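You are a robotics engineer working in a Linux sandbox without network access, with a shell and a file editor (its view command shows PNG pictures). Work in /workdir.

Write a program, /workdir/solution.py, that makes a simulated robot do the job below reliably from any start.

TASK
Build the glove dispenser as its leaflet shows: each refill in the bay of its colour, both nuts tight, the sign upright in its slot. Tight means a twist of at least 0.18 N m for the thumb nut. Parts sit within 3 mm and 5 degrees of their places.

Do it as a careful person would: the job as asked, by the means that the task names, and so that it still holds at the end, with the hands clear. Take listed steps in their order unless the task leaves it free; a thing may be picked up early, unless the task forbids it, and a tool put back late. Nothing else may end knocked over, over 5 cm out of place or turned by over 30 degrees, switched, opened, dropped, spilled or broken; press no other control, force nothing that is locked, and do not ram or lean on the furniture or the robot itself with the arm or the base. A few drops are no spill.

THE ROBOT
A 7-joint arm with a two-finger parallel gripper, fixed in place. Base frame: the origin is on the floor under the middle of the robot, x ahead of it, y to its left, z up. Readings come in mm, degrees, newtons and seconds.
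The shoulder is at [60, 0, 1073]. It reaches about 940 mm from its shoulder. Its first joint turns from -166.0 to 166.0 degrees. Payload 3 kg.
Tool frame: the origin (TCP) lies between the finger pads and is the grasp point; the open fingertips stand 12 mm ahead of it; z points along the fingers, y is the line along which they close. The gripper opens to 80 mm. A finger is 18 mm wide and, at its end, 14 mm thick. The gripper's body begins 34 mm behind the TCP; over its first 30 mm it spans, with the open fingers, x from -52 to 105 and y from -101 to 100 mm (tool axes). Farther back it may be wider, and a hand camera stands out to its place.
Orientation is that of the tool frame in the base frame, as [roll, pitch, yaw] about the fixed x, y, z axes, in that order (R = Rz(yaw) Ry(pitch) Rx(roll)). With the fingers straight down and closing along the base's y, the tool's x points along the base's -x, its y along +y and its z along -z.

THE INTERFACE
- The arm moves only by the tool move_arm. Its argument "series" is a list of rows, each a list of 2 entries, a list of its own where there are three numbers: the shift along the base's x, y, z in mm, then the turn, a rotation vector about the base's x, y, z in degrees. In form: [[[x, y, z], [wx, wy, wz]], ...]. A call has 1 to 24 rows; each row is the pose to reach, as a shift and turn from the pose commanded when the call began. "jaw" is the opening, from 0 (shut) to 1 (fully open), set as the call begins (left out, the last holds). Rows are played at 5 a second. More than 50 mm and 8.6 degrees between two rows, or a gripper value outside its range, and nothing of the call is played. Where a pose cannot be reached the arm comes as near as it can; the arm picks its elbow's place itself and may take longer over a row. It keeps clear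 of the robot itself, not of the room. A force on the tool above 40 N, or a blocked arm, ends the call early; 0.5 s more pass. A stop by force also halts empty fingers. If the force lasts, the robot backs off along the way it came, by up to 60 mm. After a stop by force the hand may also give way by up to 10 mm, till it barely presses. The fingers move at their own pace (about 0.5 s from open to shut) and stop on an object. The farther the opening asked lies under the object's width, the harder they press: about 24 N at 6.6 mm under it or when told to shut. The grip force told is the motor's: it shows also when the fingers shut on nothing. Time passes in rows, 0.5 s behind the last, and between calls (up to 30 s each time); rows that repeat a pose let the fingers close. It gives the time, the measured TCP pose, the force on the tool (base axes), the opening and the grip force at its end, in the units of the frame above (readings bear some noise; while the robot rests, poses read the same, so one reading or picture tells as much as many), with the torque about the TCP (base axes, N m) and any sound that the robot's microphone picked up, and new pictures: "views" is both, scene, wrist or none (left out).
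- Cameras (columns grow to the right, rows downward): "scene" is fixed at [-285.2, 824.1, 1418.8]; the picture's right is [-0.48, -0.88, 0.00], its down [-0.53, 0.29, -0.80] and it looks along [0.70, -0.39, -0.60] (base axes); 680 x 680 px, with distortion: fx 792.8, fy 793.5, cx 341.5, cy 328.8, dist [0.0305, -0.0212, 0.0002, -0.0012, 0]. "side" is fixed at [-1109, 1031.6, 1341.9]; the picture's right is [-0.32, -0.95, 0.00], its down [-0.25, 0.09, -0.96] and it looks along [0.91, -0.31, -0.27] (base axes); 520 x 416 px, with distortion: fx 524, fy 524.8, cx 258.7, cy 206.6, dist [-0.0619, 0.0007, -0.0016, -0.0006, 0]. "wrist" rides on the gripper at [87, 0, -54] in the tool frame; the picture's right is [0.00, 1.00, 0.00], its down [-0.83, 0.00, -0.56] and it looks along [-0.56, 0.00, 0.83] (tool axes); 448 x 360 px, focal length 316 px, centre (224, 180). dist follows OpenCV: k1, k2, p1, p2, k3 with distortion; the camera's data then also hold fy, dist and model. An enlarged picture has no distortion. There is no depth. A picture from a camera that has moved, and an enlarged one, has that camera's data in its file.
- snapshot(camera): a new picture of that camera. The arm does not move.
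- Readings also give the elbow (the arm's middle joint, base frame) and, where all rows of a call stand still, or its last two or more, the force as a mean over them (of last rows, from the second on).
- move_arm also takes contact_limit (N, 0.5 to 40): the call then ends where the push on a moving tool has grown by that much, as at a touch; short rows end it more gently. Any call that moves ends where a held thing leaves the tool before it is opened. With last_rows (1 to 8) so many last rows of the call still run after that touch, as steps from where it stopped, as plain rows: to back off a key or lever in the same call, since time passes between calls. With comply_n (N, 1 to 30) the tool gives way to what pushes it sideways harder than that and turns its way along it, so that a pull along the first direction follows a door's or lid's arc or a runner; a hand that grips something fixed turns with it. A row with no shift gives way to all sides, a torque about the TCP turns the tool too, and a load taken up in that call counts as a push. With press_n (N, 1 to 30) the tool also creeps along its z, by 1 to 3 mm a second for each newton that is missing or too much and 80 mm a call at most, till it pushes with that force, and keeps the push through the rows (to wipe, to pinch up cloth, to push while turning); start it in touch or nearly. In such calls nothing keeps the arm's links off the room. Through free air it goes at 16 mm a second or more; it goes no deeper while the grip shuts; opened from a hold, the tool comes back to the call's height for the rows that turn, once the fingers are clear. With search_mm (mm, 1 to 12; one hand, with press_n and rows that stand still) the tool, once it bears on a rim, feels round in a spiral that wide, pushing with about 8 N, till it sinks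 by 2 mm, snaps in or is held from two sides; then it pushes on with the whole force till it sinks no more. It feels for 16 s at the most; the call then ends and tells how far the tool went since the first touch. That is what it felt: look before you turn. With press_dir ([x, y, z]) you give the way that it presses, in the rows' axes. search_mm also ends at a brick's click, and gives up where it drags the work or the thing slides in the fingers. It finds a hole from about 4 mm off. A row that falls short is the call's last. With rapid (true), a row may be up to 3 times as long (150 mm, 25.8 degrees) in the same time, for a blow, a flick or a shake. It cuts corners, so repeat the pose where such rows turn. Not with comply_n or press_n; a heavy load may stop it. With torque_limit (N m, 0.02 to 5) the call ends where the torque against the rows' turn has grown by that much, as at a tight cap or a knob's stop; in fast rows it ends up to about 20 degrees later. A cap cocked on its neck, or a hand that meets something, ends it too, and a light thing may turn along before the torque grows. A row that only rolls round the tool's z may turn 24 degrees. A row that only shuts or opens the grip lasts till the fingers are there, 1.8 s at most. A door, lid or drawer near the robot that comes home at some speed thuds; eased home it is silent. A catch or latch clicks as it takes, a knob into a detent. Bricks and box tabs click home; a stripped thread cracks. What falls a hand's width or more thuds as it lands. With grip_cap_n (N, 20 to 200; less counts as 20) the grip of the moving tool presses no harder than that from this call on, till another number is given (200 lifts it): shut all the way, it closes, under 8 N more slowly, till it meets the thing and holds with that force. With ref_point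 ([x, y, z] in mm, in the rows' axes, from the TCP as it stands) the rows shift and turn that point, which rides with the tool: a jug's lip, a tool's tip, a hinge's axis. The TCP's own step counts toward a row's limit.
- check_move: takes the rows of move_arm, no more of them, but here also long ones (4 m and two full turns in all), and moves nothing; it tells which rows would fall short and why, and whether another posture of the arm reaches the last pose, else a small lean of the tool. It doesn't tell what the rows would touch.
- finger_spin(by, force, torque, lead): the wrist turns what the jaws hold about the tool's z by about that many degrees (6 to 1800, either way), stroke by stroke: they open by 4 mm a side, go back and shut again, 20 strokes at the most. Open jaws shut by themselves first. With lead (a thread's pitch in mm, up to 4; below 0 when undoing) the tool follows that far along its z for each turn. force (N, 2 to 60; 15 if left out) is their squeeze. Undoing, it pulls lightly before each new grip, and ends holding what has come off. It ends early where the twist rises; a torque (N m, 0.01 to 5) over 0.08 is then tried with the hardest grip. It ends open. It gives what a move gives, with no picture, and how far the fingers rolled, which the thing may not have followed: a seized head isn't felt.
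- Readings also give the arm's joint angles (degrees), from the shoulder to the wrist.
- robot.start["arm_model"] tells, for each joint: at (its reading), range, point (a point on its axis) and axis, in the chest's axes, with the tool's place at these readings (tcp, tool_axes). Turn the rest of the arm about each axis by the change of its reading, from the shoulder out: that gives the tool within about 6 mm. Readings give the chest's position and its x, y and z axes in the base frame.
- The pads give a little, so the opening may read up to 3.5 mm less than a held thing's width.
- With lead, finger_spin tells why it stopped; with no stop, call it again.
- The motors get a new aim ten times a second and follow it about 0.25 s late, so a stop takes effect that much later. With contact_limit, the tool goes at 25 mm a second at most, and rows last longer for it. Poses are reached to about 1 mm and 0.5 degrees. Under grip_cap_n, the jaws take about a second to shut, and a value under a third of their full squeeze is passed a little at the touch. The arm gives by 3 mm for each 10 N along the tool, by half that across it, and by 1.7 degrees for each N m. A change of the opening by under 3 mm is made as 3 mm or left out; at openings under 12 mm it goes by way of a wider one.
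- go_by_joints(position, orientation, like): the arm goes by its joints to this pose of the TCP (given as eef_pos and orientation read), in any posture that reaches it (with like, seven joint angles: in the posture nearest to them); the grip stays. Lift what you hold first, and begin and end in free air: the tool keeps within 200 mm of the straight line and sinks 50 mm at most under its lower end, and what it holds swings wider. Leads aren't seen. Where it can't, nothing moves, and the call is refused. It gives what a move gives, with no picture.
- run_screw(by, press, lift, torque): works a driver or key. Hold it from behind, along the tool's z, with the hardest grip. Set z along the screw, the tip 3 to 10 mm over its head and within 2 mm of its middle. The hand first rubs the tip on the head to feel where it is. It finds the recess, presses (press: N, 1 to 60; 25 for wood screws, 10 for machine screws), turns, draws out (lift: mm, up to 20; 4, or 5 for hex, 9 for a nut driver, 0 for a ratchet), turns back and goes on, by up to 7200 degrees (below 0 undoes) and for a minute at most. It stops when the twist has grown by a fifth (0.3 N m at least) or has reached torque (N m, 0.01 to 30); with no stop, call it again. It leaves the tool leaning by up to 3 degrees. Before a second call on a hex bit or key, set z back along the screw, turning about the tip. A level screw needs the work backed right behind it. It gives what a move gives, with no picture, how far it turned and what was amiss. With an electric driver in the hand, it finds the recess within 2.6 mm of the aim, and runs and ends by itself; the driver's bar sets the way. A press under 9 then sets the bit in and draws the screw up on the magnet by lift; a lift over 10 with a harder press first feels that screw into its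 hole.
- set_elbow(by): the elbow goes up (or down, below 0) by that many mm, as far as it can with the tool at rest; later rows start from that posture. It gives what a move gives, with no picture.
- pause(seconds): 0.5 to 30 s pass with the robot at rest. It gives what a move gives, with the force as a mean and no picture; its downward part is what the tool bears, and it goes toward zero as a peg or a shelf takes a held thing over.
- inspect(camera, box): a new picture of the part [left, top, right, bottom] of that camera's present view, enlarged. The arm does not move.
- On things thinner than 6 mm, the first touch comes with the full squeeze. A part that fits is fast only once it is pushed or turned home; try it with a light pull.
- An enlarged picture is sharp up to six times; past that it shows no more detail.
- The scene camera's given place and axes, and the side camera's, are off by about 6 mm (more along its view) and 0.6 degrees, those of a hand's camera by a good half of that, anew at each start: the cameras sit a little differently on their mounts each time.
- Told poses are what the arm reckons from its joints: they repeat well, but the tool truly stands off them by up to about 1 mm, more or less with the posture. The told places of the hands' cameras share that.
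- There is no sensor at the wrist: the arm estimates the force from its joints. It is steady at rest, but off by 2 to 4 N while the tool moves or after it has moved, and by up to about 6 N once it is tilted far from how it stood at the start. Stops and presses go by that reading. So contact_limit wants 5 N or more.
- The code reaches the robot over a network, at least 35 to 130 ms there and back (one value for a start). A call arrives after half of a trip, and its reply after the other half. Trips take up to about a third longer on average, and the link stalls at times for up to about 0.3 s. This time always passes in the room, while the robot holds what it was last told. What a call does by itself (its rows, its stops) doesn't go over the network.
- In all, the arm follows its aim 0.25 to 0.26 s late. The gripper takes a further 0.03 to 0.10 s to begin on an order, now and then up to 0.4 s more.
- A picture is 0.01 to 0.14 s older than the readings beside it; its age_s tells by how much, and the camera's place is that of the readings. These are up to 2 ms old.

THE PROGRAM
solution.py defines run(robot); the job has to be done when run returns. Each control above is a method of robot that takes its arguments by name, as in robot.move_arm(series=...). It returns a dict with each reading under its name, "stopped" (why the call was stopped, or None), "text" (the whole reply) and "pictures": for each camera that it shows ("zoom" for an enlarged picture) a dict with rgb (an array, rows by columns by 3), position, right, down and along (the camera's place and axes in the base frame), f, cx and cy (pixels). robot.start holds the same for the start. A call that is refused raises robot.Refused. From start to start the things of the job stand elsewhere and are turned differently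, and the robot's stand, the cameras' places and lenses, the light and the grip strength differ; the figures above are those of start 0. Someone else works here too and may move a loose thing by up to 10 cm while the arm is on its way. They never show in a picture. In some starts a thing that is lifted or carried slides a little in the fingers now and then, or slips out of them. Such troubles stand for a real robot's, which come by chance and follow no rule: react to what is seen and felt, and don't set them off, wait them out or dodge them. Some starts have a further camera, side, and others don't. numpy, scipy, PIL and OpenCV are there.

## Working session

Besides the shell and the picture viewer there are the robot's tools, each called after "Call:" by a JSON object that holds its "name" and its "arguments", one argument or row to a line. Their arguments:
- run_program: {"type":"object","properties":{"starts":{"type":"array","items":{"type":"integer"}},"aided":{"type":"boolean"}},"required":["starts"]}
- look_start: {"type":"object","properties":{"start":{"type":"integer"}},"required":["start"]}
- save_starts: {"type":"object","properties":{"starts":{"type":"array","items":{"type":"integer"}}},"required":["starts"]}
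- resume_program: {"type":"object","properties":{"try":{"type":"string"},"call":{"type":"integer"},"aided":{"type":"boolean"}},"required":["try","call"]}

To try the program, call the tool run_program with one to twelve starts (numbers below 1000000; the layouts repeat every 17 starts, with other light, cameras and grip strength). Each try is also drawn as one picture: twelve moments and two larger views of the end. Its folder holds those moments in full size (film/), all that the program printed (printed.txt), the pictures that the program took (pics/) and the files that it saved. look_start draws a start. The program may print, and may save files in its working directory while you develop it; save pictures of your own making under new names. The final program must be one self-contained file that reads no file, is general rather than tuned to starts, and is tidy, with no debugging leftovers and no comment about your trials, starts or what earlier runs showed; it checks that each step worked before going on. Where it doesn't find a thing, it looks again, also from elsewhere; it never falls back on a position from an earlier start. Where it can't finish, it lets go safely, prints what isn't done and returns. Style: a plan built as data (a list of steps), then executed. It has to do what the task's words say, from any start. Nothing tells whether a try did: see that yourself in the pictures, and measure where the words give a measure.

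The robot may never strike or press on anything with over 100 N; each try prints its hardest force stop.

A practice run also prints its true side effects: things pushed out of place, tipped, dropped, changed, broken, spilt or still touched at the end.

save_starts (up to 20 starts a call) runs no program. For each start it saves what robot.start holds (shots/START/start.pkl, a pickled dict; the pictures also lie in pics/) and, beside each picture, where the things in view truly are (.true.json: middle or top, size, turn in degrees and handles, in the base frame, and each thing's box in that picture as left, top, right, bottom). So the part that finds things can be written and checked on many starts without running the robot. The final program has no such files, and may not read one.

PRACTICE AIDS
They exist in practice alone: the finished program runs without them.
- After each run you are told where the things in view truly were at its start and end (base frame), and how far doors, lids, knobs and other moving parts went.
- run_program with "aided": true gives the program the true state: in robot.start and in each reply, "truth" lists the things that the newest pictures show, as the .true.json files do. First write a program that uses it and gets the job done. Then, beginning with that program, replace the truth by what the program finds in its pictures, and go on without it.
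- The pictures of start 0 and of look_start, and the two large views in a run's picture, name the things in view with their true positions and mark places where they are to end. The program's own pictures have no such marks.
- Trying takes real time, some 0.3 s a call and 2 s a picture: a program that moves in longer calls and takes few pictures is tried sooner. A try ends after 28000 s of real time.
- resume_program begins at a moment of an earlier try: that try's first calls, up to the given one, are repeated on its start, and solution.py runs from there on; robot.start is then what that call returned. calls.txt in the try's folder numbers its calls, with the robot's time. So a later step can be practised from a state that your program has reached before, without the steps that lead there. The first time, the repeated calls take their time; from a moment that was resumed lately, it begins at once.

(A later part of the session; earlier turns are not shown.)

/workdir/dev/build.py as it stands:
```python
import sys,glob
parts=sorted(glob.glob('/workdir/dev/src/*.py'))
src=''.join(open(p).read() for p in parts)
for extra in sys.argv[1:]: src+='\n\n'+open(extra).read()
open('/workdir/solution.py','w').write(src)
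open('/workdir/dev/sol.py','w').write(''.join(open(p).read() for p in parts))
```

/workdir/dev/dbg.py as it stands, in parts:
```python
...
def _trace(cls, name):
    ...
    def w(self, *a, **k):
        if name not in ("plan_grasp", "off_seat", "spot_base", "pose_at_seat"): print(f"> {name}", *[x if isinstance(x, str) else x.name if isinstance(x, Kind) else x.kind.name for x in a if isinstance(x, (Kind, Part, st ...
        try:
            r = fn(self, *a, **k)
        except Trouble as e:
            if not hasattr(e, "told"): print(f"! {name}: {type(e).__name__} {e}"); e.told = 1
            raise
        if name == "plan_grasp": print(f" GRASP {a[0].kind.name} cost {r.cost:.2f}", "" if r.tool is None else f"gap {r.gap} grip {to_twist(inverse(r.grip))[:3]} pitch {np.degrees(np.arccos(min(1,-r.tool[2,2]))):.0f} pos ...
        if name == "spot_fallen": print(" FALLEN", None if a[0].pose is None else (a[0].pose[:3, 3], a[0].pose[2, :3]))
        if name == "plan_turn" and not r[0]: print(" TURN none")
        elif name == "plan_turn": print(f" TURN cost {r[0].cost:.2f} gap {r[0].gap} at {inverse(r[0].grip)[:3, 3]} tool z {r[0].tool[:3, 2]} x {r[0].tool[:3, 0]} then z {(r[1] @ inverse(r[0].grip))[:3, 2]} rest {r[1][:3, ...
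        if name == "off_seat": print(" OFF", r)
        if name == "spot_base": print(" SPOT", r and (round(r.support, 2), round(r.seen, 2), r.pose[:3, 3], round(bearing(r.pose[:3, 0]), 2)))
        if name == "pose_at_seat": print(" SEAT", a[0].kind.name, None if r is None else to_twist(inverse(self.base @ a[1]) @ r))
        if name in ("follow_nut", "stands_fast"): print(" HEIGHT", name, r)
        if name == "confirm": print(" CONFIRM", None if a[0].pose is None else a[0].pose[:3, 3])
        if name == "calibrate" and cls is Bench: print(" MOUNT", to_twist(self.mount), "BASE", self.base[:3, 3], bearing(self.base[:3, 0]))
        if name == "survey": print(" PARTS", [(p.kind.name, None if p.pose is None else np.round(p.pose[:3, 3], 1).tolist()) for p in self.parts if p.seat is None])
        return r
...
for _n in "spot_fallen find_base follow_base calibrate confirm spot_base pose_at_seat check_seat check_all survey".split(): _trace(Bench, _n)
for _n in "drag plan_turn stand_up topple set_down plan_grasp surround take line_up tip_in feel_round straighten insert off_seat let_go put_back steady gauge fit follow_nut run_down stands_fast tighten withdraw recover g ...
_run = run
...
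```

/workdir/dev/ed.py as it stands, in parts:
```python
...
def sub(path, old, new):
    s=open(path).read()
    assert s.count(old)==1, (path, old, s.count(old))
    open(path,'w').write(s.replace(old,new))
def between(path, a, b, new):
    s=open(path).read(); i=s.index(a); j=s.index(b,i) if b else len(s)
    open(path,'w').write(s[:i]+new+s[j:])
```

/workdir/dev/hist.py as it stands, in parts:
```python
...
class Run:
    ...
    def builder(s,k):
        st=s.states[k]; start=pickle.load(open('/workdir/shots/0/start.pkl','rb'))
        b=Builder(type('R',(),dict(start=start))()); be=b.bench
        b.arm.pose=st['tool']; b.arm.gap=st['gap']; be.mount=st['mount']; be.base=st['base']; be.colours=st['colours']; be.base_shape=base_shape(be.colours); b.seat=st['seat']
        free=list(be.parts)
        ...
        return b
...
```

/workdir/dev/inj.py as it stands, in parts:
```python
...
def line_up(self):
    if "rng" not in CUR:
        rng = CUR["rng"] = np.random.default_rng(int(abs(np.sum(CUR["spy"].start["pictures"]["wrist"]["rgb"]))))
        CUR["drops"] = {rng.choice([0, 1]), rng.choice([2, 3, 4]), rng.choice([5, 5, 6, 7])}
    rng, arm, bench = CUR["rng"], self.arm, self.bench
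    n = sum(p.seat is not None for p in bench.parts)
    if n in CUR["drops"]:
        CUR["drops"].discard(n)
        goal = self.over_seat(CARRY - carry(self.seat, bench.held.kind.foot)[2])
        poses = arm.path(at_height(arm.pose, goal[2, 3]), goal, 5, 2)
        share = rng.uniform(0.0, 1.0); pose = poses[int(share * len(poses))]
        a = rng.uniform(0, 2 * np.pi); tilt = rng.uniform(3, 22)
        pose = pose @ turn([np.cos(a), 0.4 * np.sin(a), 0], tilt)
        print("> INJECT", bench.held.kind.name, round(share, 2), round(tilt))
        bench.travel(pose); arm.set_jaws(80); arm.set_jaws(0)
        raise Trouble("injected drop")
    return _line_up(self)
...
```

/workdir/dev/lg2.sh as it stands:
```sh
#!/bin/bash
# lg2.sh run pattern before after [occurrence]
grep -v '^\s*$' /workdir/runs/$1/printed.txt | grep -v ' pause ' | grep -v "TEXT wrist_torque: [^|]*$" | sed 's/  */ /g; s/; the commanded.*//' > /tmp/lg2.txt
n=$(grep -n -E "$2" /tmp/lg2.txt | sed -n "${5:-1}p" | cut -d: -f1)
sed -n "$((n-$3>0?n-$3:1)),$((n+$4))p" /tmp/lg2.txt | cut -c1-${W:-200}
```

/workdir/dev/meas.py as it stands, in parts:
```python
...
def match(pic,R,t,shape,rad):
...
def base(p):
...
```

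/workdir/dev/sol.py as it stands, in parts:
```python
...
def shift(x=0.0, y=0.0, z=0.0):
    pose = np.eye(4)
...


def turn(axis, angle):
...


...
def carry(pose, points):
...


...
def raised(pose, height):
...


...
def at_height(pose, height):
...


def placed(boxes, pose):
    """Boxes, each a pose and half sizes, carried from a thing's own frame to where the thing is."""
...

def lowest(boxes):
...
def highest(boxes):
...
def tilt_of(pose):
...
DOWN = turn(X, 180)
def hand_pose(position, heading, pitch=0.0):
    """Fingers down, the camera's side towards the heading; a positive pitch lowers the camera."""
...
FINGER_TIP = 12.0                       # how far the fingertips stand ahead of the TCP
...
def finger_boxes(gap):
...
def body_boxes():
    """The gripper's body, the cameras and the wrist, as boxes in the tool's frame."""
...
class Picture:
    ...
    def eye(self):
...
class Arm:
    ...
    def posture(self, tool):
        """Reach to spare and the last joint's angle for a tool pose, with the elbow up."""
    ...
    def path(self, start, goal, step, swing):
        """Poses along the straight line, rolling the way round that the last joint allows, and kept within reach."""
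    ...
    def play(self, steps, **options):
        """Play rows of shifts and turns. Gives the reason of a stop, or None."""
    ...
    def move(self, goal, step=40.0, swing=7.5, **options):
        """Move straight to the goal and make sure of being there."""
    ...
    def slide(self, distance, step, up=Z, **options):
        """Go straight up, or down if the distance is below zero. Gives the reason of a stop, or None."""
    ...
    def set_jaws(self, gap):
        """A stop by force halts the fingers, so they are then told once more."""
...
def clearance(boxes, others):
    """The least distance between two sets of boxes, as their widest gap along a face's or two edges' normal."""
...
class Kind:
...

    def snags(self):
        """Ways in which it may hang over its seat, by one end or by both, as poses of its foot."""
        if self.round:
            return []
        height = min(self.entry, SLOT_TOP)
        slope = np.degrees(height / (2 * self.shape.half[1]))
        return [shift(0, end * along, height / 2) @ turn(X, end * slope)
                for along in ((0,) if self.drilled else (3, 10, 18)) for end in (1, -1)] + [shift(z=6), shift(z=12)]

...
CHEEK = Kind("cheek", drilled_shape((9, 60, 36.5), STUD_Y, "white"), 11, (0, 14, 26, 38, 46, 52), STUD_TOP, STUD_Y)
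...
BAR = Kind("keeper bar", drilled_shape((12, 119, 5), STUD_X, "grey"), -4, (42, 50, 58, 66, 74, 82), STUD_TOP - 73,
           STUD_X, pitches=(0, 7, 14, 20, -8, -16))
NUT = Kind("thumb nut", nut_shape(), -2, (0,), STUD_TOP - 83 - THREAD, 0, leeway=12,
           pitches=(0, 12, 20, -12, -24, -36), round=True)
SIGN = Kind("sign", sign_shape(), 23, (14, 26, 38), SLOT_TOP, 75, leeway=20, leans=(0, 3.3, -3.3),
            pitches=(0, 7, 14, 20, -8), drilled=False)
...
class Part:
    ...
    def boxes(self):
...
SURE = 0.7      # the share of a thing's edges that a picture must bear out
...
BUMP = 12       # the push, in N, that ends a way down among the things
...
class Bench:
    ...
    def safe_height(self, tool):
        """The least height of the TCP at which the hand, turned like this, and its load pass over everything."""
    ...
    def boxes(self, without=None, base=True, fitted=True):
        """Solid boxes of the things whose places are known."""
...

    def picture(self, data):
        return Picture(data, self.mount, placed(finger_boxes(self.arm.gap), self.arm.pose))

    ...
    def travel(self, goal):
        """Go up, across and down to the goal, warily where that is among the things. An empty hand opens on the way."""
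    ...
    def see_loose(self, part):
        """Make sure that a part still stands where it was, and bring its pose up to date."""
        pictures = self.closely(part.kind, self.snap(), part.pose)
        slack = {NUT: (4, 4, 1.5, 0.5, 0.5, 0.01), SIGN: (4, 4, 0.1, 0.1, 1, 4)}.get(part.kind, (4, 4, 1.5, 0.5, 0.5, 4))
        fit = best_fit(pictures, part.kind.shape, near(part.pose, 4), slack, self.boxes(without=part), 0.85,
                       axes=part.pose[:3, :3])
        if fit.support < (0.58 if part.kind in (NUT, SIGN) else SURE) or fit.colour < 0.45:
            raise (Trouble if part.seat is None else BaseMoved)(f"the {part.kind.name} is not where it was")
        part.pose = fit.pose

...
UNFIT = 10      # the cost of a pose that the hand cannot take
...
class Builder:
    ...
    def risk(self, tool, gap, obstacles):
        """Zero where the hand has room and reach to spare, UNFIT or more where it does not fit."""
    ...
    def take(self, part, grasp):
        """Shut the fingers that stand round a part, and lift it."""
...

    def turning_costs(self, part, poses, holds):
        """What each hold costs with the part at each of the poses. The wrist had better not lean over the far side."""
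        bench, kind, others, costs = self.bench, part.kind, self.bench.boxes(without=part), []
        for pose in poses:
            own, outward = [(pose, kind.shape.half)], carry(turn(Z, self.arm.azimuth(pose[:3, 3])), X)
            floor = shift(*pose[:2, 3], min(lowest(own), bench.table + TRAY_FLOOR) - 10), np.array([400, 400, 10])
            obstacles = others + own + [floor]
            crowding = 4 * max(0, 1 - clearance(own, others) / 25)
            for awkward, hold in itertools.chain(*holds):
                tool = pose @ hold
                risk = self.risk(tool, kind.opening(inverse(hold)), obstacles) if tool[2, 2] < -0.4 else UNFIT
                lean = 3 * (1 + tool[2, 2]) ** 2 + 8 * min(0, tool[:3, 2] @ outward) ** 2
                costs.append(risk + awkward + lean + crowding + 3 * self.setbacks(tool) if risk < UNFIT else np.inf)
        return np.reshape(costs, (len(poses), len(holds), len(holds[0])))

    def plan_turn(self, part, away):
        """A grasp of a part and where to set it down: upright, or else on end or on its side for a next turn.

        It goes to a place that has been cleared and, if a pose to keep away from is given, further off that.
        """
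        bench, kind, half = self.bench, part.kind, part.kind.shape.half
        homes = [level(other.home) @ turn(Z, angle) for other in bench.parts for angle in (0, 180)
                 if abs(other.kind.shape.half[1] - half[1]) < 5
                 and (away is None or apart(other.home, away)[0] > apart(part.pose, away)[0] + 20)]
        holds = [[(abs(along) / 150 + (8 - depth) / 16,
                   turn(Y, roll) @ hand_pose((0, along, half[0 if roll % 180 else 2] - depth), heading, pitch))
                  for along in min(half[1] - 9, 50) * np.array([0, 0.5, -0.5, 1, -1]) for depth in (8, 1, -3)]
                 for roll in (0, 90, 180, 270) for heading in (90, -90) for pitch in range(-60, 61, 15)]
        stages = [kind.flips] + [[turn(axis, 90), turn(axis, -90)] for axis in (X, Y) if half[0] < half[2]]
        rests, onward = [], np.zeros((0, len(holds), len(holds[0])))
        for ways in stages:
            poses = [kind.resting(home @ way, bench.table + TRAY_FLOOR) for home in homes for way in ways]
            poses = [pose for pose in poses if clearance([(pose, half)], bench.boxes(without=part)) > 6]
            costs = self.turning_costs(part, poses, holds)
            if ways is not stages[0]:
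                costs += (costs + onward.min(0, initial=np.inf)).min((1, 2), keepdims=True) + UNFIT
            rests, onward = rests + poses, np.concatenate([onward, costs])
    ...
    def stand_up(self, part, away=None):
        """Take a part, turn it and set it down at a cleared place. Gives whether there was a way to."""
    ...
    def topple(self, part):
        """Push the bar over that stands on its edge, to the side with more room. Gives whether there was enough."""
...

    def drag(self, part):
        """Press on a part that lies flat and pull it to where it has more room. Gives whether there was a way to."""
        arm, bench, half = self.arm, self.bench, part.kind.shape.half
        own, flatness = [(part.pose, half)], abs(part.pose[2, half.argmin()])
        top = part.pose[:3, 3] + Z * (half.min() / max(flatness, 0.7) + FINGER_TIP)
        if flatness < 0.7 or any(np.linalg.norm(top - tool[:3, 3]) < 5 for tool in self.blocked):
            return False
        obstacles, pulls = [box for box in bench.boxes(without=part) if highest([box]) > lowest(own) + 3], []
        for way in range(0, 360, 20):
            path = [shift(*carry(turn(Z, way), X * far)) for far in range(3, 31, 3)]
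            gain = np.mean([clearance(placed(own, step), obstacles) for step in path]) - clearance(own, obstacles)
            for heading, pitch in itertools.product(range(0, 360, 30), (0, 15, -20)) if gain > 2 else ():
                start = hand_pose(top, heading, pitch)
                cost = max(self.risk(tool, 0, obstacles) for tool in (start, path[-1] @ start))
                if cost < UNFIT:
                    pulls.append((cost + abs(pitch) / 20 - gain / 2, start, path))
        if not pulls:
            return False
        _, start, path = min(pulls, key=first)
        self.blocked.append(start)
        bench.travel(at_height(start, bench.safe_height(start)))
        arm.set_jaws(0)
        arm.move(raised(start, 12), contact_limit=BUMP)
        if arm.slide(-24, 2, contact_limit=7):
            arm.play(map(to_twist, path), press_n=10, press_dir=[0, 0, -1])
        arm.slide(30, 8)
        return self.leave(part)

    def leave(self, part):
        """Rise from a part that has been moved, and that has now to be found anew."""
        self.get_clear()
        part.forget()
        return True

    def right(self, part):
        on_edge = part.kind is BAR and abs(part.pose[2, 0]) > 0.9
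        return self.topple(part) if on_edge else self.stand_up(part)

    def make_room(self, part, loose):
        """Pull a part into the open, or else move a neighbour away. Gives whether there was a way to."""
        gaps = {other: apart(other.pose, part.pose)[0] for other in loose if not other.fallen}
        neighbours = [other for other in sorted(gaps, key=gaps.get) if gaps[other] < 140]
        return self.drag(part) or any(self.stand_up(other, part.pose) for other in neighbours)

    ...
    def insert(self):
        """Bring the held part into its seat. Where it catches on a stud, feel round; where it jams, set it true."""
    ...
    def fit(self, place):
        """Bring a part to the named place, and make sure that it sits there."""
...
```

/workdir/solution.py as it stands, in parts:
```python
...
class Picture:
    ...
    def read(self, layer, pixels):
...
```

```bash
cd /workdir; W=210 dev/lg2.sh 048_start148 "left the tool" 3 420 1 | grep -v -E "NUTZOOM|^ #|refit_base|see_load|refine|OFF|CONFIRM|confirm" | head -90; grep CHECK runs/048_start148/printed.txt | head -8
```

```text
> line_up
 TEXT wrist_torque: [0.08, -0.15, 0.03] | stopped in row 11: the held thing left the tool
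! line_up: Trouble stopped in row 11: the held thing left the tool
> recover
> fit left cheek
> check_seat cheek
 FIT5 pose_at_seat x5 sup 0.18 col 0.91 seen 0.98 moved [-0.04 1.06 11.14 0.42 1.64 0.49] at [398.01 598.38 779.37] yaw -154.00 pics [95, 98]
 SEAT cheek None
 FIT8 pose_at_seat x5 sup 0.10 col 0.40 seen 0.98 moved [ 0.3 -4.48 5.81 7.47 -0.11 1.45] at [395.35 603.99 773.71] yaw -153.03 pics [101, 104]
 SEAT cheek None
> survey
> spot_fallen cheek
 FIT9 spot_fallen x5 sup 0.65 col 1.00 seen 0.99 moved [2.4 0.21 0.52 0.11 0.68 2.87] at [298.92 549. 731.99] yaw -145.78 pics [134, 137, 140]
 FIT10 spot_fallen x1 sup 0.90 col 1.00 seen 1.00 moved [ 2.45 0.05 1.5 -0.05 -1.83 -0.4 ] at [397.4 737.5 728.99] yaw 38.95 pics [134, 137, 140]
 FIT11 spot_fallen x1 sup 0.91 col 1.00 seen 1.00 moved [ 2.41 0.13 1.47 -0.21 -1.93 0.07] at [397.4 737.5 728.99] yaw 37.67 pics [134, 137, 140]
 FIT12 spot_fallen x1 sup 0.90 col 1.00 seen 1.00 moved [ 2.58 0.12 1.57 -0.2 -2.02 0.03] at [397.39 737.48 729.01] yaw 37.32 pics [134, 137, 140]
 FIT13 spot_fallen x5 sup 0.36 col 1.00 seen 0.99 moved [ 0.05 -0.14 -0.67 0.37 2.49 0.26] at [360.3 597. 759.44] yaw 65.39 pics [134, 137, 140]
 FIT14 spot_fallen x5 sup 0.27 col 1.00 seen 0.87 moved [-0.07 -0.7 -1.13 1.16 0.18 0.03] at [286.17 532.34 862.4 ] yaw 25.19 pics [134, 137, 140]
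 FALLEN (array([397.4 , 737.5 , 728.99]), array([-1., -0., 0.]))
 PARTS [('sign', [537.4, 333.7, 791.9]), ('blue refill', [113.2, 817.6, 759.8]), ('green refill', [158.7, 770.1, 759.5]), ('orange refill', [203.9, 722.0, 760.1]), ('cheek', [72.4, 633.4, 760.4]), ('cheek', [39
> stand_up cheek
> plan_turn cheek
 TURN none
 GRASP cheek cost 0.27 gap 36.0 grip [-0. 0. 25.5] pitch 0 posture [167.88 45.07] [114.11 -54.84]
> surround cheek
 GRASP cheek cost 0.27 gap 36.0 grip [-0. 0. 25.5] pitch 0 posture [167.88 45.07] [114.11 -54.84]
 FIT15 see_loose x1 sup 1.00 col 1.00 seen 1.00 moved [-0.33 -0.91 -0.16 -0.65 -0. -0.23] at [ 73.32 633.81 760.24] yaw 133.57 pics [144]
 GRASP cheek cost 0.17 gap 36.0 grip [-0. 0. 25.5] pitch 0 posture [167.45 45.22] [114.11 -54.84]
 FIT16 see_loose x1 sup 1.00 col 1.00 seen 0.95 moved [-0.15 0.06 -0.29 -0. 0.01 -0.03] at [ 73.37 633.66 759.96] yaw 133.54 pics [147]
> take cheek
> line_up
> insert
 TEXT wrist_torque: [0.06, 0.01, -0.04] | stopped in row 6: the force on the tool changed by as much as was asked
> let_go
> check_seat cheek
 FIT24 pose_at_seat x5 sup 0.82 col 1.00 seen 0.97 moved [-0.73 -0.23 0.2 -0.21 -0.16 -0.01] at [398.03 599.58 768.25] yaw -154.49 pics [180, 183]
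 SEAT cheek [-0.73 -0.23 0.2 -0.21 -0.16 -0.01]
> fit right cheek
> survey
 PARTS [('sign', [537.4, 333.7, 791.9]), ('blue refill', [113.2, 817.6, 759.8]), ('green refill', [158.7, 770.1, 759.5]), ('orange refill', [203.9, 722.0, 760.1]), ('cheek', [397.4, 737.5, 729.0]), ('keeper bar
> stand_up cheek
> plan_turn cheek
 TURN none
> drag cheek
 TEXT wrist_torque: [0.01, -0.15, 0.0] | stopped in row 9: the force on the tool changed by as much as was asked
> survey
> spot_fallen cheek
 FIT25 spot_fallen x5 sup 0.38 col 1.00 seen 1.00 moved [ 8.03 0.74 2.03 -0.81 -0.26 1. ] at [453.38 817.67 752.79] yaw 46.01 pics [201, 205, 208]
 FIT26 spot_fallen x5 sup 0.71 col 0.80 seen 0.49 moved [ -4.12 -15.59 -3.15 0.73 0.76 -1.83] at [300.5 623.78 752.8 ] yaw -64.39 pics [201, 205, 208]
 FIT27 spot_fallen x5 sup 0.58 col 0.92 seen 1.00 moved [ 0.66 -0.46 0.28 0.37 -0.86 -0.31] at [427.3 738.34 730.16] yaw -97.16 pics [201, 205, 208]
 FIT28 spot_fallen x5 sup 0.35 col 0.95 seen 1.00 moved [ 0.51 -0.02 0.37 0.88 0.04 -0.93] at [476.87 840.36 806.3 ] yaw 48.26 pics [201, 205, 208]
 FIT29 spot_fallen x5 sup 0.22 col 0.85 seen 1.00 moved [-2.41 -5.78 0.07 -0.01 -0.11 -0.41] at [540.4 876.49 755.16] yaw -135.46 pics [201, 205, 208]
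 FIT30 spot_fallen x5 sup 0.61 col 0.91 seen 1.00 moved [ 0.77 0.52 0.09 0.4 -1.71 -1.99] at [427.61 738.33 729.84] yaw -99.41 pics [201, 205, 208]
 FALLEN None
> spot_fallen cheek
 FIT31 spot_fallen x5 sup 0.66 col 1.00 seen 1.00 moved [ 0.04 -0.16 -0.31 0.27 -0.65 -0.45] at [427.72 738.33 729.44] yaw -121.66 pics [249, 253, 256]
 FIT32 spot_fallen x5 sup 0.50 col 1.00 seen 1.00 moved [ 2.22 0.54 0.8 -0.16 -7.64 0.64] at [427.03 736.55 731.39] yaw 75.58 pics [249, 253, 256]
 FIT33 spot_fallen x5 sup 0.52 col 1.00 seen 1.00 moved [ 16.04 6.72 4.72 -0.56 -11.33 0.77] at [427.5 739.59 723.27] yaw 73.26 pics [249, 253, 256]
 FIT34 spot_fallen x5 sup 0.36 col 1.00 seen 0.54 moved [-0.09 -0.04 0.22 -0.03 0.28 -0.24] at [362.66 582.77 753.53] yaw 27.87 pics [249, 253, 256]
 FIT35 spot_fallen x5 sup 0.24 col 1.00 seen 1.00 moved [ 0.44 0.48 0.36 0.41 0.17 -0.05] at [432.2 726.1 760.89] yaw -8.59 pics [249, 253, 256]
 FIT36 spot_fallen x5 sup 0.24 col 1.00 seen 1.00 moved [ 0.32 -0.38 -0.32 0.44 -0.41 0.02] at [432.15 726.14 760.75] yaw -9.48 pics [249, 253, 256]
 FALLEN (array([427.72, 738.33, 729.44]), array([1. , 0. , 0.01]))
 PARTS [('sign', [537.4, 333.7, 791.9]), ('blue refill', [113.2, 817.6, 759.8]), ('green refill', [158.7, 770.1, 759.5]), ('orange refill', [203.9, 722.0, 760.1]), ('cheek', [427.7, 738.3, 729.4]), ('keeper bar
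> stand_up cheek
> plan_turn cheek
 TURN none
> drag cheek
! fit: Trouble no room to take the cheek
> recover
> fit right cheek
> survey
> spot_fallen cheek
 FIT37 spot_fallen x5 sup 0.43 col 0.94 seen 0.99 moved [12.72 0.54 0.69 -0.33 -9.14 -0.86] at [457.53 824.4 741.88] yaw 49.37 pics [289, 292, 295]
 FIT38 spot_fallen x5 sup 0.50 col 1.00 seen 1.00 moved [ 2.85 0.48 0.26 0.26 1.51 -0.87] at [426.89 738.9 724.18] yaw 73.92 pics [289, 292, 295]
 FIT39 spot_fallen x5 sup 0.66 col 0.90 seen 1.00 moved [ 1.27 -0.16 0.74 -0.39 -3.37 0.37] at [427.46 737.78 730.07] yaw 86.98 pics [289, 292, 295]
 FIT40 spot_fallen x5 sup 0.77 col 1.00 seen 0.91 moved [ -3.8 -13.49 3.83 -1.02 0.16 -0.89] at [377.94 593.83 842.59] yaw -154.23 pics [289, 292, 295]
 FIT41 spot_fallen x5 sup 0.61 col 1.00 seen 0.99 moved [ 0.12 0.66 0.01 0.07 -0.06 -0.04] at [386.97 588.52 805.97] yaw -154.72 pics [289, 292, 295]
 FIT42 spot_fallen x5 sup 0.37 col 0.89 seen 1.00 moved [ 5.54 0.5 4.88 0.45 -1.07 -0.88] at [481.56 844.96 801.3 ] yaw 60.54 pics [289, 292, 295]
 FALLEN (array([377.94, 593.83, 842.59]), array([-0.02, 1. , 0.01]))
 PARTS [('sign', [537.6, 334.0, 791.1]), ('blue refill', [113.3, 817.2, 759.9]), ('green refill', [158.7, 769.7, 759.7]), ('orange refill', [204.0, 721.7, 760.1]), ('cheek', [377.9, 593.8, 842.6]), ('keeper bar
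> stand_up cheek
> plan_turn cheek
 TURN cost 5.03 gap 28.0 at [ 0. 50. -28.5] tool z [-0.3 0.65 -0.7 ] x [ 0.32 -0.62 -0.71] then z [ 0.51 0.49 -0.71] rest [ 17.24 690.7 760. ] up [-0. 0. -1.]
 FIT43 see_loose x9 sup 0.19 col 0.21 seen 0.58 moved [ 2.16 -0.33 -0.09 -0.01 0.02 -3.25] at [376.04 592.82 842.21] yaw -154.24 pics [300]
! stand_up: Trouble the cheek is not where it was
> recover
> fit right cheek
> survey
> spot_fallen cheek
 FIT44 spot_fallen x5 sup 0.69 col 1.00 seen 0.99 moved [2.6 0.37 0.44 0. 0.02 2.22] at [296.95 553.23 732.21] yaw -158.44 pics [331, 334, 337]
  #296 CHECK 8 every row is in reach
  #546 CHECK 8 every row is in reach
  #669 CHECK 8 every row is in reach
  #752 CHECK 8 every row is in reach
```

```bash
cd /workdir; python - <<'E'
import cv2,numpy as np
a=cv2.imread('runs/048_start143/fit054.jpg'); b=cv2.imread('runs/048_start148/fit031.jpg'); c=cv2.imread('runs/048_start148/fit010.jpg')
print(a.shape,b.shape)
cv2.imwrite('v/a.png',a)
cv2.imwrite('v/b.png',cv2.resize(np.vstack([c,b]),None,fx=.8,fy=.8,interpolation=cv2.INTER_AREA))
E
```

```text
(504, 627, 3) (504, 1881, 3)
```

View /workdir/v/a.png

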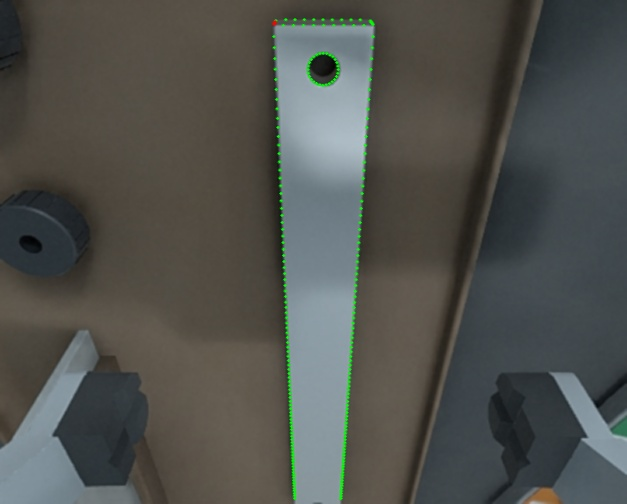

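View /workdir/v/b.png

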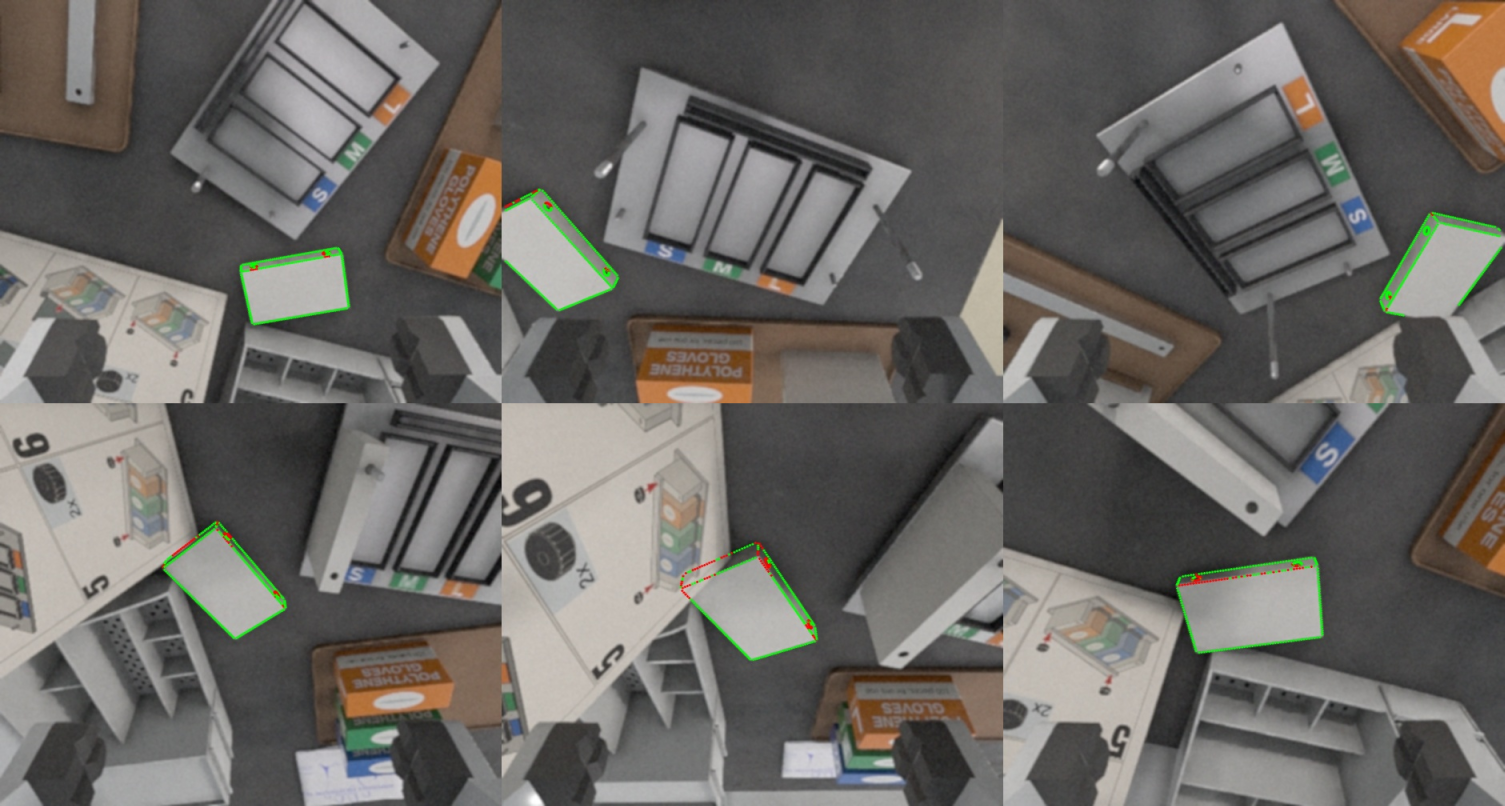

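```bash
cd /workdir; python dev/build.py; cat > /tmp/t148.py <<'E'
import sys; sys.path.insert(0,'/workdir/dev')
from hist import *
r=Run('048_start148')
for k in (15,25):
    b=r.builder(k); be=b.bench; b.arm.shoulder=np.array([60,0,1073.])
    st=r.states[k]
    part=[p for p in be.parts if p.kind is CHEEK and p.seat is None]
    print([(p.pose is not None and p.pose[:3,3], p.last is not None and p.last[:3,3]) for p in part])
    p=max(part,key=lambda p:(p.pose if p.pose is not None else p.last)[0,3])
    if p.pose is None: p.pose=p.last
    half=p.kind.shape.half; print(p.pose, be.table, be.base[:3,3])
    obst=be.boxes(without=p)
    for roll in (90,270):
      for heading in (90,-90):
        for pitch in (-45,-30,-15,0,15,30,45):
          for along in (0,-50,50):
            hold=turn(Y, roll) @ hand_pose((0, along, half[0] - 1), heading, pitch); tool=p.pose@hold
            if tool[2,2]>-.4: continue
            print(roll,heading,pitch,along,'post',np.array(b.arm.posture(tool)),'body %.1f fing %.1f'%(clearance(placed(body_boxes(),tool),obst),clearance(placed(finger_boxes(80),tool),obst)))
    break
E
python /tmp/t148.py; grep -m3 "shoulder\|SHOULDER" runs/048_start148/printed.txt
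```

```text
[(array([ 72.43, 633.42, 760.42]), array([ 72.51, 633.76, 760.9 ])), (array([397.4 , 737.5 , 728.99]), array([391.97, 611.77, 920.77]))]
[[  0.    -0.95   0.3  397.4 ]
 [  0.     0.3    0.95 737.5 ]
 [ -1.    -0.     0.   728.99]
 [  0.     0.     0.     1.  ]] 719.3943795574626 [299.26 552.99 731.39]
270 90 -45 0 post [-54.56  68.97] body 15.3 fing 5.5
270 90 -45 -50 post [-70.28  66.8 ] body 30.0 fing 30.0
270 90 -45 50 post [-41.65  71.2 ] body 8.3 fing 14.4
270 90 -30 0 post [-36.56  72.44] body 25.2 fing 5.5
270 90 -30 -50 post [-49.79  69.68] body 30.0 fing 30.0
270 90 -30 50 post [-26.23  75.29] body 15.5 fing 17.6
270 90 -15 0 post [-22.89  77.22] body 30.0 fing 5.5
270 90 -15 -50 post [-33.28  73.99] body 30.0 fing 30.0
270 90 -15 50 post [-15.44  80.53] body 10.1 fing 18.3
270 90 0 0 post [-14.27  83.05] body 28.3 fing 5.5
270 90 0 -50 post [-21.7   79.57] body 30.0 fing 30.0
270 90 0 50 post [-9.83 86.59] body 4.1 fing 21.5
270 90 15 0 post [-11.08  89.51] body 20.1 fing 5.5
270 90 15 -50 post [-15.59  86.08] body 30.0 fing 30.0
270 90 15 50 post [-9.63 92.96] body -2.5 fing 23.5
270 90 30 0 post [-13.45  96.02] body 16.1 fing 5.5
270 90 30 -50 post [-15.18  92.95] body 25.2 fing 30.0
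270 90 30 50 post [-14.86  99.05] body -2.3 fing 22.2
270 90 45 0 post [-21.29 101.98] body 14.7 fing 5.5
270 90 45 -50 post [-20.49  99.55] body 15.2 fing 26.1
270 90 45 50 post [-25.28 104.37] body -14.4 fing 21.4
270 -90 -45 0 post [-21.29 -78.02] body 14.8 fing 5.5
270 -90 -45 -50 post [-20.49 -80.45] body 15.2 fing 26.1
270 -90 -45 50 post [-25.28 -75.63] body -10.0 fing 21.4
270 -90 -30 0 post [-13.45 -83.98] body 19.3 fing 5.5
270 -90 -30 -50 post [-15.18 -87.05] body 25.2 fing 30.0
270 -90 -30 50 post [-14.86 -80.95] body 10.1 fing 22.2
270 -90 -15 0 post [-11.08 -90.49] body 25.1 fing 5.5
270 -90 -15 -50 post [-15.59 -93.92] body 30.0 fing 30.0
270 -90 -15 50 post [ -9.63 -87.04] body 18.4 fing 23.5
270 -90 0 0 post [-14.27 -96.95] body 30.0 fing 5.5
270 -90 0 -50 post [ -21.7  -100.43] body 30.0 fing 30.0
270 -90 0 50 post [ -9.83 -93.41] body 30.0 fing 21.5
270 -90 15 0 post [ -22.89 -102.78] body 30.0 fing 5.5
270 -90 15 -50 post [ -33.28 -106.01] body 30.0 fing 30.0
270 -90 15 50 post [-15.44 -99.47] body 24.1 fing 18.3
270 -90 30 0 post [ -36.56 -107.56] body 25.2 fing 5.5
270 -90 30 -50 post [ -49.79 -110.32] body 30.0 fing 30.0
270 -90 30 50 post [ -26.23 -104.71] body 15.5 fing 17.6
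270 -90 45 0 post [ -54.56 -111.03] body 15.3 fing 5.5
270 -90 45 -50 post [ -70.28 -113.2 ] body 30.0 fing 30.0
270 -90 45 50 post [ -41.65 -108.8 ] body 8.3 fing 14.4
```

Call:
{"name": "save_starts", "arguments": {
  "starts": [148,136,139,144,149,150,143,145]
}}

```text
shots/148: start.pkl, pics/000_scene.true.json, pics/000_wrist.true.json, pics/000_side.true.json
shots/136: start.pkl, pics/000_scene.true.json, pics/000_wrist.true.json, pics/000_side.true.json
shots/139: start.pkl, pics/000_scene.true.json, pics/000_wrist.true.json, pics/000_side.true.json
shots/144: start.pkl, pics/000_scene.true.json, pics/000_wrist.true.json, pics/000_side.true.json
shots/149: start.pkl, pics/000_scene.true.json, pics/000_wrist.true.json, pics/000_side.true.json
shots/150: start.pkl, pics/000_scene.true.json, pics/000_wrist.true.json, pics/000_side.true.json
shots/143: start.pkl, pics/000_scene.true.json, pics/000_wrist.true.json, pics/000_side.true.json
shots/145: start.pkl, pics/000_scene.true.json, pics/000_wrist.true.json, pics/000_side.true.json
```

```bash
cd /workdir; cat > dev/margins.py <<'E'
import glob,re,collections,numpy as np,sys
S=collections.defaultdict(list)
for d in sorted(glob.glob('/workdir/runs/*_start*')):
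    name=d.split('/')[-1]
    if name[:3]<(sys.argv[1] if len(sys.argv)>1 else '036'): continue
    try: L=open(d+'/printed.txt').read().splitlines()
    except: continue
    src=open(d+'/solution.py').read()
    if 'START0' in src or 'CUR["drops"]' in src: continue
    cur=''; phase=''
    for i,l in enumerate(L):
        if l.startswith(('> fit ','> tighten','> steady')): cur=l.split()[-1]
        if l.startswith('> '): phase=l.split()[1]
        m=re.match(r' FIT(\d+) (\w+) x\d+ sup (\S+) col (\S+) seen (\S+)',l)
        if m and m[2] in('see_loose','pose_at_seat','see_load','refit_base'):
            k=cur
            if m[2]=='pose_at_seat': k=L[i+1].split('[')[0].replace('None','').split()[-1]
            S[m[2],k if m[2]!='refit_base' else phase,phase if m[2] in('see_loose','pose_at_seat') else ''].append((float(m[3]),float(m[4]),float(m[5]),name[:3]+'_'+name[9:],m[1]))
for k in sorted(S):
    v=S[k]; a=np.array([x[:3] for x in v])
    print(k,len(v),'sup pct',np.percentile(a[:,0],[1,3,10,50]).round(2),'| lowest col with good sup:',[(x[1],x[0],x[3]) for x in sorted((x for x in v if x[0]>(0.35 if k[1]=='nut' else 0.7)),key=lambda x:x[1]) if x[3]!='048_143' or k[1]!='bar'][:4] if k[0] in('see_loose','pose_at_seat') else '')
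E
python dev/margins.py
```

```text
('pose_at_seat', 'bar', 'check_all') 68 sup pct [0.7  0.77 0.82 0.95] | lowest col with good sup: [(0.92, 0.96, '036_69'), (0.92, 0.92, '036_75'), (0.92, 0.96, '036_76'), (0.92, 0.91, '037_83')]
('pose_at_seat', 'bar', 'check_seat') 80 sup pct [0.8  0.82 0.84 0.91] | lowest col with good sup: [(1.0, 0.93, '036_66'), (1.0, 0.96, '036_67'), (1.0, 0.85, '036_68'), (1.0, 0.95, '036_69')]
('pose_at_seat', 'cheek', 'check_all') 136 sup pct [0.73 0.76 0.8  0.92] | lowest col with good sup: [(0.81, 0.8, '037_88'), (0.81, 0.98, '042_94'), (0.81, 0.97, '045_104'), (0.81, 0.96, '045_111')]
('pose_at_seat', 'cheek', 'check_seat') 169 sup pct [0.25 0.73 0.8  0.92] | lowest col with good sup: [(1.0, 0.88, '036_66'), (1.0, 0.93, '036_66'), (1.0, 0.95, '036_67'), (1.0, 0.93, '036_67')]
('pose_at_seat', 'nut', 'check_all') 136 sup pct [0.39 0.42 0.49 0.64] | lowest col with good sup: [(1.0, 0.71, '036_66'), (1.0, 0.81, '036_66'), (1.0, 0.68, '036_67'), (1.0, 0.67, '036_67')]
('pose_at_seat', 'nut', 'check_seat') 159 sup pct [0.39 0.48 0.52 0.67] | lowest col with good sup: [(1.0, 0.71, '036_66'), (1.0, 0.62, '036_66'), (1.0, 0.76, '036_67'), (1.0, 0.8, '036_67')]
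('pose_at_seat', 'refill', 'check_all') 206 sup pct [0.82 0.84 0.86 0.92] | lowest col with good sup: [(0.71, 0.9, '042_96'), (0.75, 0.88, '047_130'), (0.76, 0.91, '036_77'), (0.76, 0.98, '046_117')]
('pose_at_seat', 'refill', 'check_seat') 251 sup pct [0.87 0.9  0.92 0.97] | lowest col with good sup: [(0.9, 0.94, '047_136'), (0.93, 0.99, '036_68'), (0.94, 0.96, '037_85'), (0.95, 0.88, '036_75')]
('pose_at_seat', 'sign', 'check_all') 68 sup pct [0.85 0.86 0.89 0.94] | lowest col with good sup: [(0.56, 0.96, '036_77'), (0.56, 0.96, '042_94'), (0.56, 0.92, '046_122'), (0.56, 0.92, '047_137')]
('pose_at_seat', 'sign', 'check_seat') 100 sup pct [0.11 0.11 0.12 0.94] | lowest col with good sup: [(0.74, 0.96, '047_135'), (0.76, 0.95, '047_135'), (0.88, 0.99, '046_119'), (0.89, 0.96, '047_135')]
('refit_base', 'check_all', '') 140 sup pct [0.7  0.73 0.77 0.84] | lowest col with good sup: 
('refit_base', 'check_seat', '') 1523 sup pct [0.69 0.74 0.77 0.87] | lowest col with good sup: 
('refit_base', 'fit', '') 9 sup pct [0.64 0.67 0.76 0.83] | lowest col with good sup: 
('refit_base', 'gauge', '') 70 sup pct [0.72 0.74 0.76 0.82] | lowest col with good sup: 
('refit_base', 'line_up', '') 1375 sup pct [0.73 0.77 0.81 0.9 ] | lowest col with good sup: 
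('see_load', 'bar', '') 188 sup pct [0.8  0.86 0.91 0.96] | lowest col with good sup: 
('see_load', 'cheek', '') 357 sup pct [0.84 0.87 0.9  0.97] | lowest col with good sup: 
('see_load', 'nut', '') 330 sup pct [0.76 0.78 0.81 0.9 ] | lowest col with good sup: 
('see_load', 'refill', '') 735 sup pct [0.77 0.8  0.85 0.96] | lowest col with good sup: 
('see_load', 'sign', '') 211 sup pct [0.79 0.82 0.89 0.98] | lowest col with good sup: 
('see_loose', 'bar', 'surround') 178 sup pct [0.86 0.88 0.96 1.  ] | lowest col with good sup: [(0.94, 1.0, '036_78'), (1.0, 1.0, '036_66'), (1.0, 1.0, '036_66'), (1.0, 1.0, '036_67')]
('see_loose', 'cheek', 'plan_turn') 10 sup pct [0.19 0.19 0.19 0.99] | lowest col with good sup: [(1.0, 0.98, '037_87'), (1.0, 1.0, '037_87'), (1.0, 1.0, '045_107'), (1.0, 1.0, '045_107')]
('see_loose', 'cheek', 'surround') 342 sup pct [0.96 0.97 0.99 1.  ] | lowest col with good sup: [(0.99, 1.0, '045_104'), (1.0, 1.0, '036_66'), (1.0, 1.0, '036_66'), (1.0, 1.0, '036_66')]
('see_loose', 'nut', 'follow_nut') 664 sup pct [0.79 0.81 0.85 0.92] | lowest col with good sup: [(0.15, 0.88, '042_99'), (0.29, 0.88, '047_133'), (0.5, 0.94, '042_100'), (0.5, 0.88, '042_96')]
('see_loose', 'nut', 'surround') 334 sup pct [0.04 0.84 0.88 0.93] | lowest col with good sup: [(0.26, 0.95, '046_126'), (0.56, 0.95, '045_110'), (0.97, 0.96, '046_126'), (1.0, 0.92, '036_66')]
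('see_loose', 'refill', 'plan_turn') 4 sup pct [0.85 0.86 0.87 0.95] | lowest col with good sup: [(0.63, 0.93, '042_97'), (0.8, 0.97, '036_71'), (0.8, 0.85, '036_71'), (0.98, 0.99, '042_97')]
('see_loose', 'refill', 'surround') 522 sup pct [0.2  0.81 0.95 1.  ] | lowest col with good sup: [(0.74, 0.99, '037_84'), (0.74, 0.99, '042_96'), (0.74, 0.99, '045_113'), (0.74, 0.99, '047_130')]
('see_loose', 'sign', 'surround') 166 sup pct [0.69 0.76 0.79 0.89] | lowest col with good sup: [(1.0, 0.97, '036_66'), (1.0, 0.82, '036_66'), (1.0, 0.79, '036_67'), (1.0, 0.8, '036_67')]
```

```bash
cd /workdir; cat dev/ed.py; python - <<'E'
import sys; sys.path.insert(0,'dev')
from ed import *
sub(B,'''        if fit.support < (0.58 if part.kind in (NUT, SIGN) else SURE) or fit.colour < 0.45:
''','''        if fit.support < (0.85 if fit.colour < 0.45 else 0.58 if part.kind in (NUT, SIGN) else SURE):
''')
sub(B,'''    def picture(self, data):''','''    def stray(self, pose):
        """How far a pose lies out of the area that the kit took up. Other things may stand out there."""
        places = [self.base] + [part.home for part in self.parts]
        area = cv2.convexHull(np.float32([place[:2, 3] for place in places]))
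        return max(0, -cv2.pointPolygonTest(area, pose[:2, 3].tolist(), True) - 90)

    def picture(self, data):''')
sub(K,'''    def snags(self):''','''    def turning_holds(self, depths):
        """Ways to take it for a turn, as cost and tool's pose, in a list for each orientation of the hand."""
        half = self.shape.half
        return [[(abs(along) / 150 + (8 - depth) / 16,
                  turn(Y, roll) @ hand_pose((0, along, half[0 if roll % 180 else 2] - depth), heading, pitch))
                 for along in min(half[1] - 9, 50) * np.array([0, 0.5, -0.5, 1, -1]) for depth in depths]
                for roll in (0, 90, 180, 270) for heading in (90, -90) for pitch in range(-60, 61, 15)]

    def snags(self):''')
between(G,'''        holds = [[(abs(along) / 150''','''        stages = ''','''        holds = kind.turning_holds((8, 1, -3))
''')
sub(G,'''    def turning_costs(self, part, poses, holds):''','''    def turning_costs(self, part, poses, holds, limit=UNFIT):''')
sub(G,'''if tool[2, 2] < -0.4 else UNFIT''','''if tool[2, 2] < -0.4 else np.inf''')
sub(G,'''if risk < UNFIT else np.inf)''','''if risk < limit else np.inf)''')
between(G,'''    def drag(self, part):''','''    def leave(self, part):''','''    def plan_pull(self, part, top):
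        """Where to press on a part that lies flat, and the shifts that bring it to where it is easiest to take."""
        bench, own = self.bench, [(part.pose, part.kind.shape.half)]
        obstacles = [box for box in bench.boxes(without=part) if highest([box]) > lowest(own) + 3]
        least, paths = min(clearance(own, obstacles), 3) - 0.5, [[np.eye(4)]]
        for way in range(0, 360, 20):
            steps = [shift(*carry(turn(Z, way), X * far)) for far in range(3, 61, 3)]
            free = list(itertools.takewhile(lambda step: clearance(placed(own, step), obstacles) > least, steps))
            paths += [free[:count] for count in (6, 12, 20) if count <= len(free)]
        ends = [path[-1] @ part.pose for path in paths]
        costs = self.turning_costs(part, ends, part.kind.turning_holds((1,)), np.inf).min((1, 2))
        costs += [bench.stray(end) / 8 + len(path) / 20 for end, path in zip(ends, paths)]
        starts = [hand_pose(top, heading, pitch) for heading in range(0, 360, 30) for pitch in (0, 15, -20, -32)]
        pulls = [(cost + risk + tilt_of(start @ DOWN) / 20, start, path)
                 for cost, path in zip(costs, paths) if cost < costs[0] - 0.5 for start in starts
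                 if (risk := max(self.risk(tool, 0, obstacles) for tool in (start, path[-1] @ start))) < UNFIT]
        return min(pulls, key=first, default=(0, None, None))[1:]

    def drag(self, part):
        """Press on a part that lies flat and pull it to a better place. Gives whether there was a way to."""
        arm, bench, half = self.arm, self.bench, part.kind.shape.half
        flatness = abs(part.pose[2, half.argmin()])
        top = part.pose[:3, 3] + Z * (half.min() / max(flatness, 0.7) + FINGER_TIP)
        if flatness < 0.7 or any(np.linalg.norm(top - tool[:3, 3]) < 5 for tool in self.blocked):
            return False
        start, path = self.plan_pull(part, top)
        if not path:
            return False
        self.blocked.append(start)
        bench.travel(at_height(start, bench.safe_height(start)))
        arm.set_jaws(0)
        arm.move(raised(start, 12), contact_limit=BUMP)
        if arm.slide(-24, 2, contact_limit=7):
            arm.play(map(to_twist, path), press_n=10, press_dir=[0, 0, -1])
        arm.slide(30, 8)
        return self.leave(part)

''')
between(G,'''    def right(self, part):''','''    def make_room(''','''    def right(self, part):
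        """Do the next thing towards standing a fallen part up. Gives whether there was a way to."""
        if part.kind is BAR and abs(part.pose[2, 0]) > 0.9:
            return self.topple(part)
        return self.bench.stray(part.pose) > 0 and self.drag(part) or self.stand_up(part)

''')
E
python dev/build.py; cat > /tmp/t148.py <<'E'
import sys,time; sys.path.insert(0,'/workdir/dev')
from hist import *
r=Run('048_start148')
for k in (15,25):
    b=r.builder(k); be=b.bench; b.arm.shoulder=np.array([60,0,1073.])
    part=[p for p in be.parts if p.kind is CHEEK and p.seat is None]
    p=max(part,key=lambda p:(p.pose if p.pose is not None else p.last)[0,3])
    if p.pose is None: p.pose=p.last
    for it in range(4):
        t=time.time(); start,path=b.plan_pull(p,p.pose[:3,3]+Z*21)
        print(k,p.pose[:3,3],'stray',be.stray(p.pose),'clear',clearance(p.boxes(),be.boxes(without=p)),path and (path[-1][:3,3],start[:3,2]),round(time.time()-t,1))
        if not path: break
        p.pose=path[-1]@p.pose
    b.arm.reaches=lambda g:True
    g,rest=b.plan_turn(p,None); print(g and (g.cost,g.tool[:3,2],g.tool[:3,3],rest[:3,3],rest[2,:3]))
E
python /tmp/t148.py
```

```text
D,K,B,G,H,V,S,A=[f'/workdir/dev/src/{n}.py' for n in ('d_arm','e_kit','f_bench','g_build','h_plan','c_vision','b_shapes','a_geometry')]
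def sub(path, old, new):
    s=open(path).read()
    assert s.count(old)==1, (path, old, s.count(old))
    open(path,'w').write(s.replace(old,new))
def between(path, a, b, new):
    s=open(path).read(); i=s.index(a); j=s.index(b,i) if b else len(s)
    open(path,'w').write(s[:i]+new+s[j:])
15 [397.4  737.5  728.99] stray 67.20893925980255 clear 23.50433549710658 (array([-60.,   0.,   0.]), array([ 0.3 ,  0.17, -0.94])) 4.4
15 [337.4  737.5  728.99] stray 21.737892811518662 clear 5.374647500385123 None 2.0
None
25 [397.4  737.5  728.99] stray 67.20893925980255 clear 24.477762302530635 (array([-33.83, -12.31,   0.  ]), array([-0.13,  0.22, -0.97])) 4.5
25 [363.57 725.19 728.99] stray 33.53846591605355 clear 2.5188564267789957 (array([-33.83,  12.31,   0.  ]), array([-0., -0., -1.])) 2.3
25 [329.74 737.5  728.99] stray 15.934372050203152 clear 4.0341614693266195 None 1.5
(np.float64(30.110774821955275), array([ 0.,  0., -1.]), array([329.71, 737.48, 736.99]), array([ 72.51, 633.76, 732.5 ]), array([-1.,  0.,  0.]))
```

```bash
cd /workdir; sed -n 138,144p runs/048_start148/calls.txt | cut -c1-120; python dev/mkresume.py 048_start148 15 3 shots/148/start.pkl; echo 'del PLAN[2:]' >> /tmp/res.py; sed -i 's/"drag plan_turn/"drag plan_pull plan_turn/' dev/dbg.py; sed -i 's/^        if name == "off_seat"/        if name == "plan_pull": print(" PULL", r[1] and r[1][-1][:3, 3])\n&/' dev/dbg.py; python dev/build.py dev/dbg.py /tmp/res.py
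```

```text
138 213.2 s move_arm
139 214.3 s pause
140 214.4 s snapshot
141 221.5 s move_arm
142 224.2 s move_arm
143 225.3 s pause
144 225.5 s snapshot
```

Call:
{"name": "resume_program", "arguments": {
  "try": "runs/048_start148",
  "call": 140
}}

```text
start 148: the program ran to its end; ended at 835 s after 310 calls; force stops 0; side effects: none; picture: runs/050_start148/film.png
truly, at the start (base frame, mm): dispenser base middle [297.0, 553.0, 774.0], turned -155.0 degrees; side cheek middle [16.0, 692.0, 760.0], turned -47.0 degrees; side cheek middle [71.0, 634.0, 760.0], turned -47.0 degrees; blue glove refill middle [111.0, 818.0, 760.0], turned -47.0 degrees; green glove refill middle [157.0, 770.0, 760.0], turned -47.0 degrees; orange glove refill middle [202.0, 722.0, 760.0], turned -47.0 degrees; keeper bar middle [423.0, 342.0, 729.0], turned 51.0 degrees; gloves sign middle [536.0, 334.0, 791.0], turned 51.0 degrees; thumb nut middle [454.0, 240.0, 731.0], turned -39.0 degrees; thumb nut middle [416.0, 193.0, 731.0], turned -39.0 degrees; dispenser fittings tray middle [460.0, 312.0, 729.0], turned -39.0 degrees
truly, at the end (base frame, mm): dispenser base middle [297.0, 553.0, 774.0], turned -155.0 degrees; side cheek middle [198.0, 508.0, 768.0], turned -154.0 degrees; side cheek middle [396.0, 601.0, 768.0], turned 25.0 degrees; blue glove refill middle [105.0, 819.0, 760.0], turned -46.0 degrees; green glove refill middle [151.0, 771.0, 760.0], turned -46.0 degrees; orange glove refill middle [197.0, 723.0, 760.0], turned -46.0 degrees; keeper bar middle [423.0, 342.0, 729.0], turned 51.0 degrees; gloves sign middle [536.0, 334.0, 791.0], turned 51.0 degrees; thumb nut middle [454.0, 240.0, 731.0], turned -39.0 degrees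; thumb nut middle [416.0, 193.0, 731.0], turned -39.0 degrees; refill tray middle [95.0, 717.0, 725.0], turned -46.0 degrees; dispenser fittings tray middle [460.0, 312.0, 729.0], turned -39.0 degrees
truly, parts that move: upper organiser drawer slides from 0 (shut) to 145 (open) mm: 0 at the start, 0 to 0 on the way, 0 at the end; lower organiser drawer slides from 0 (shut) to 145 (open) mm: 0 at the start, 0 to 0 on the way, 0 at the end
```

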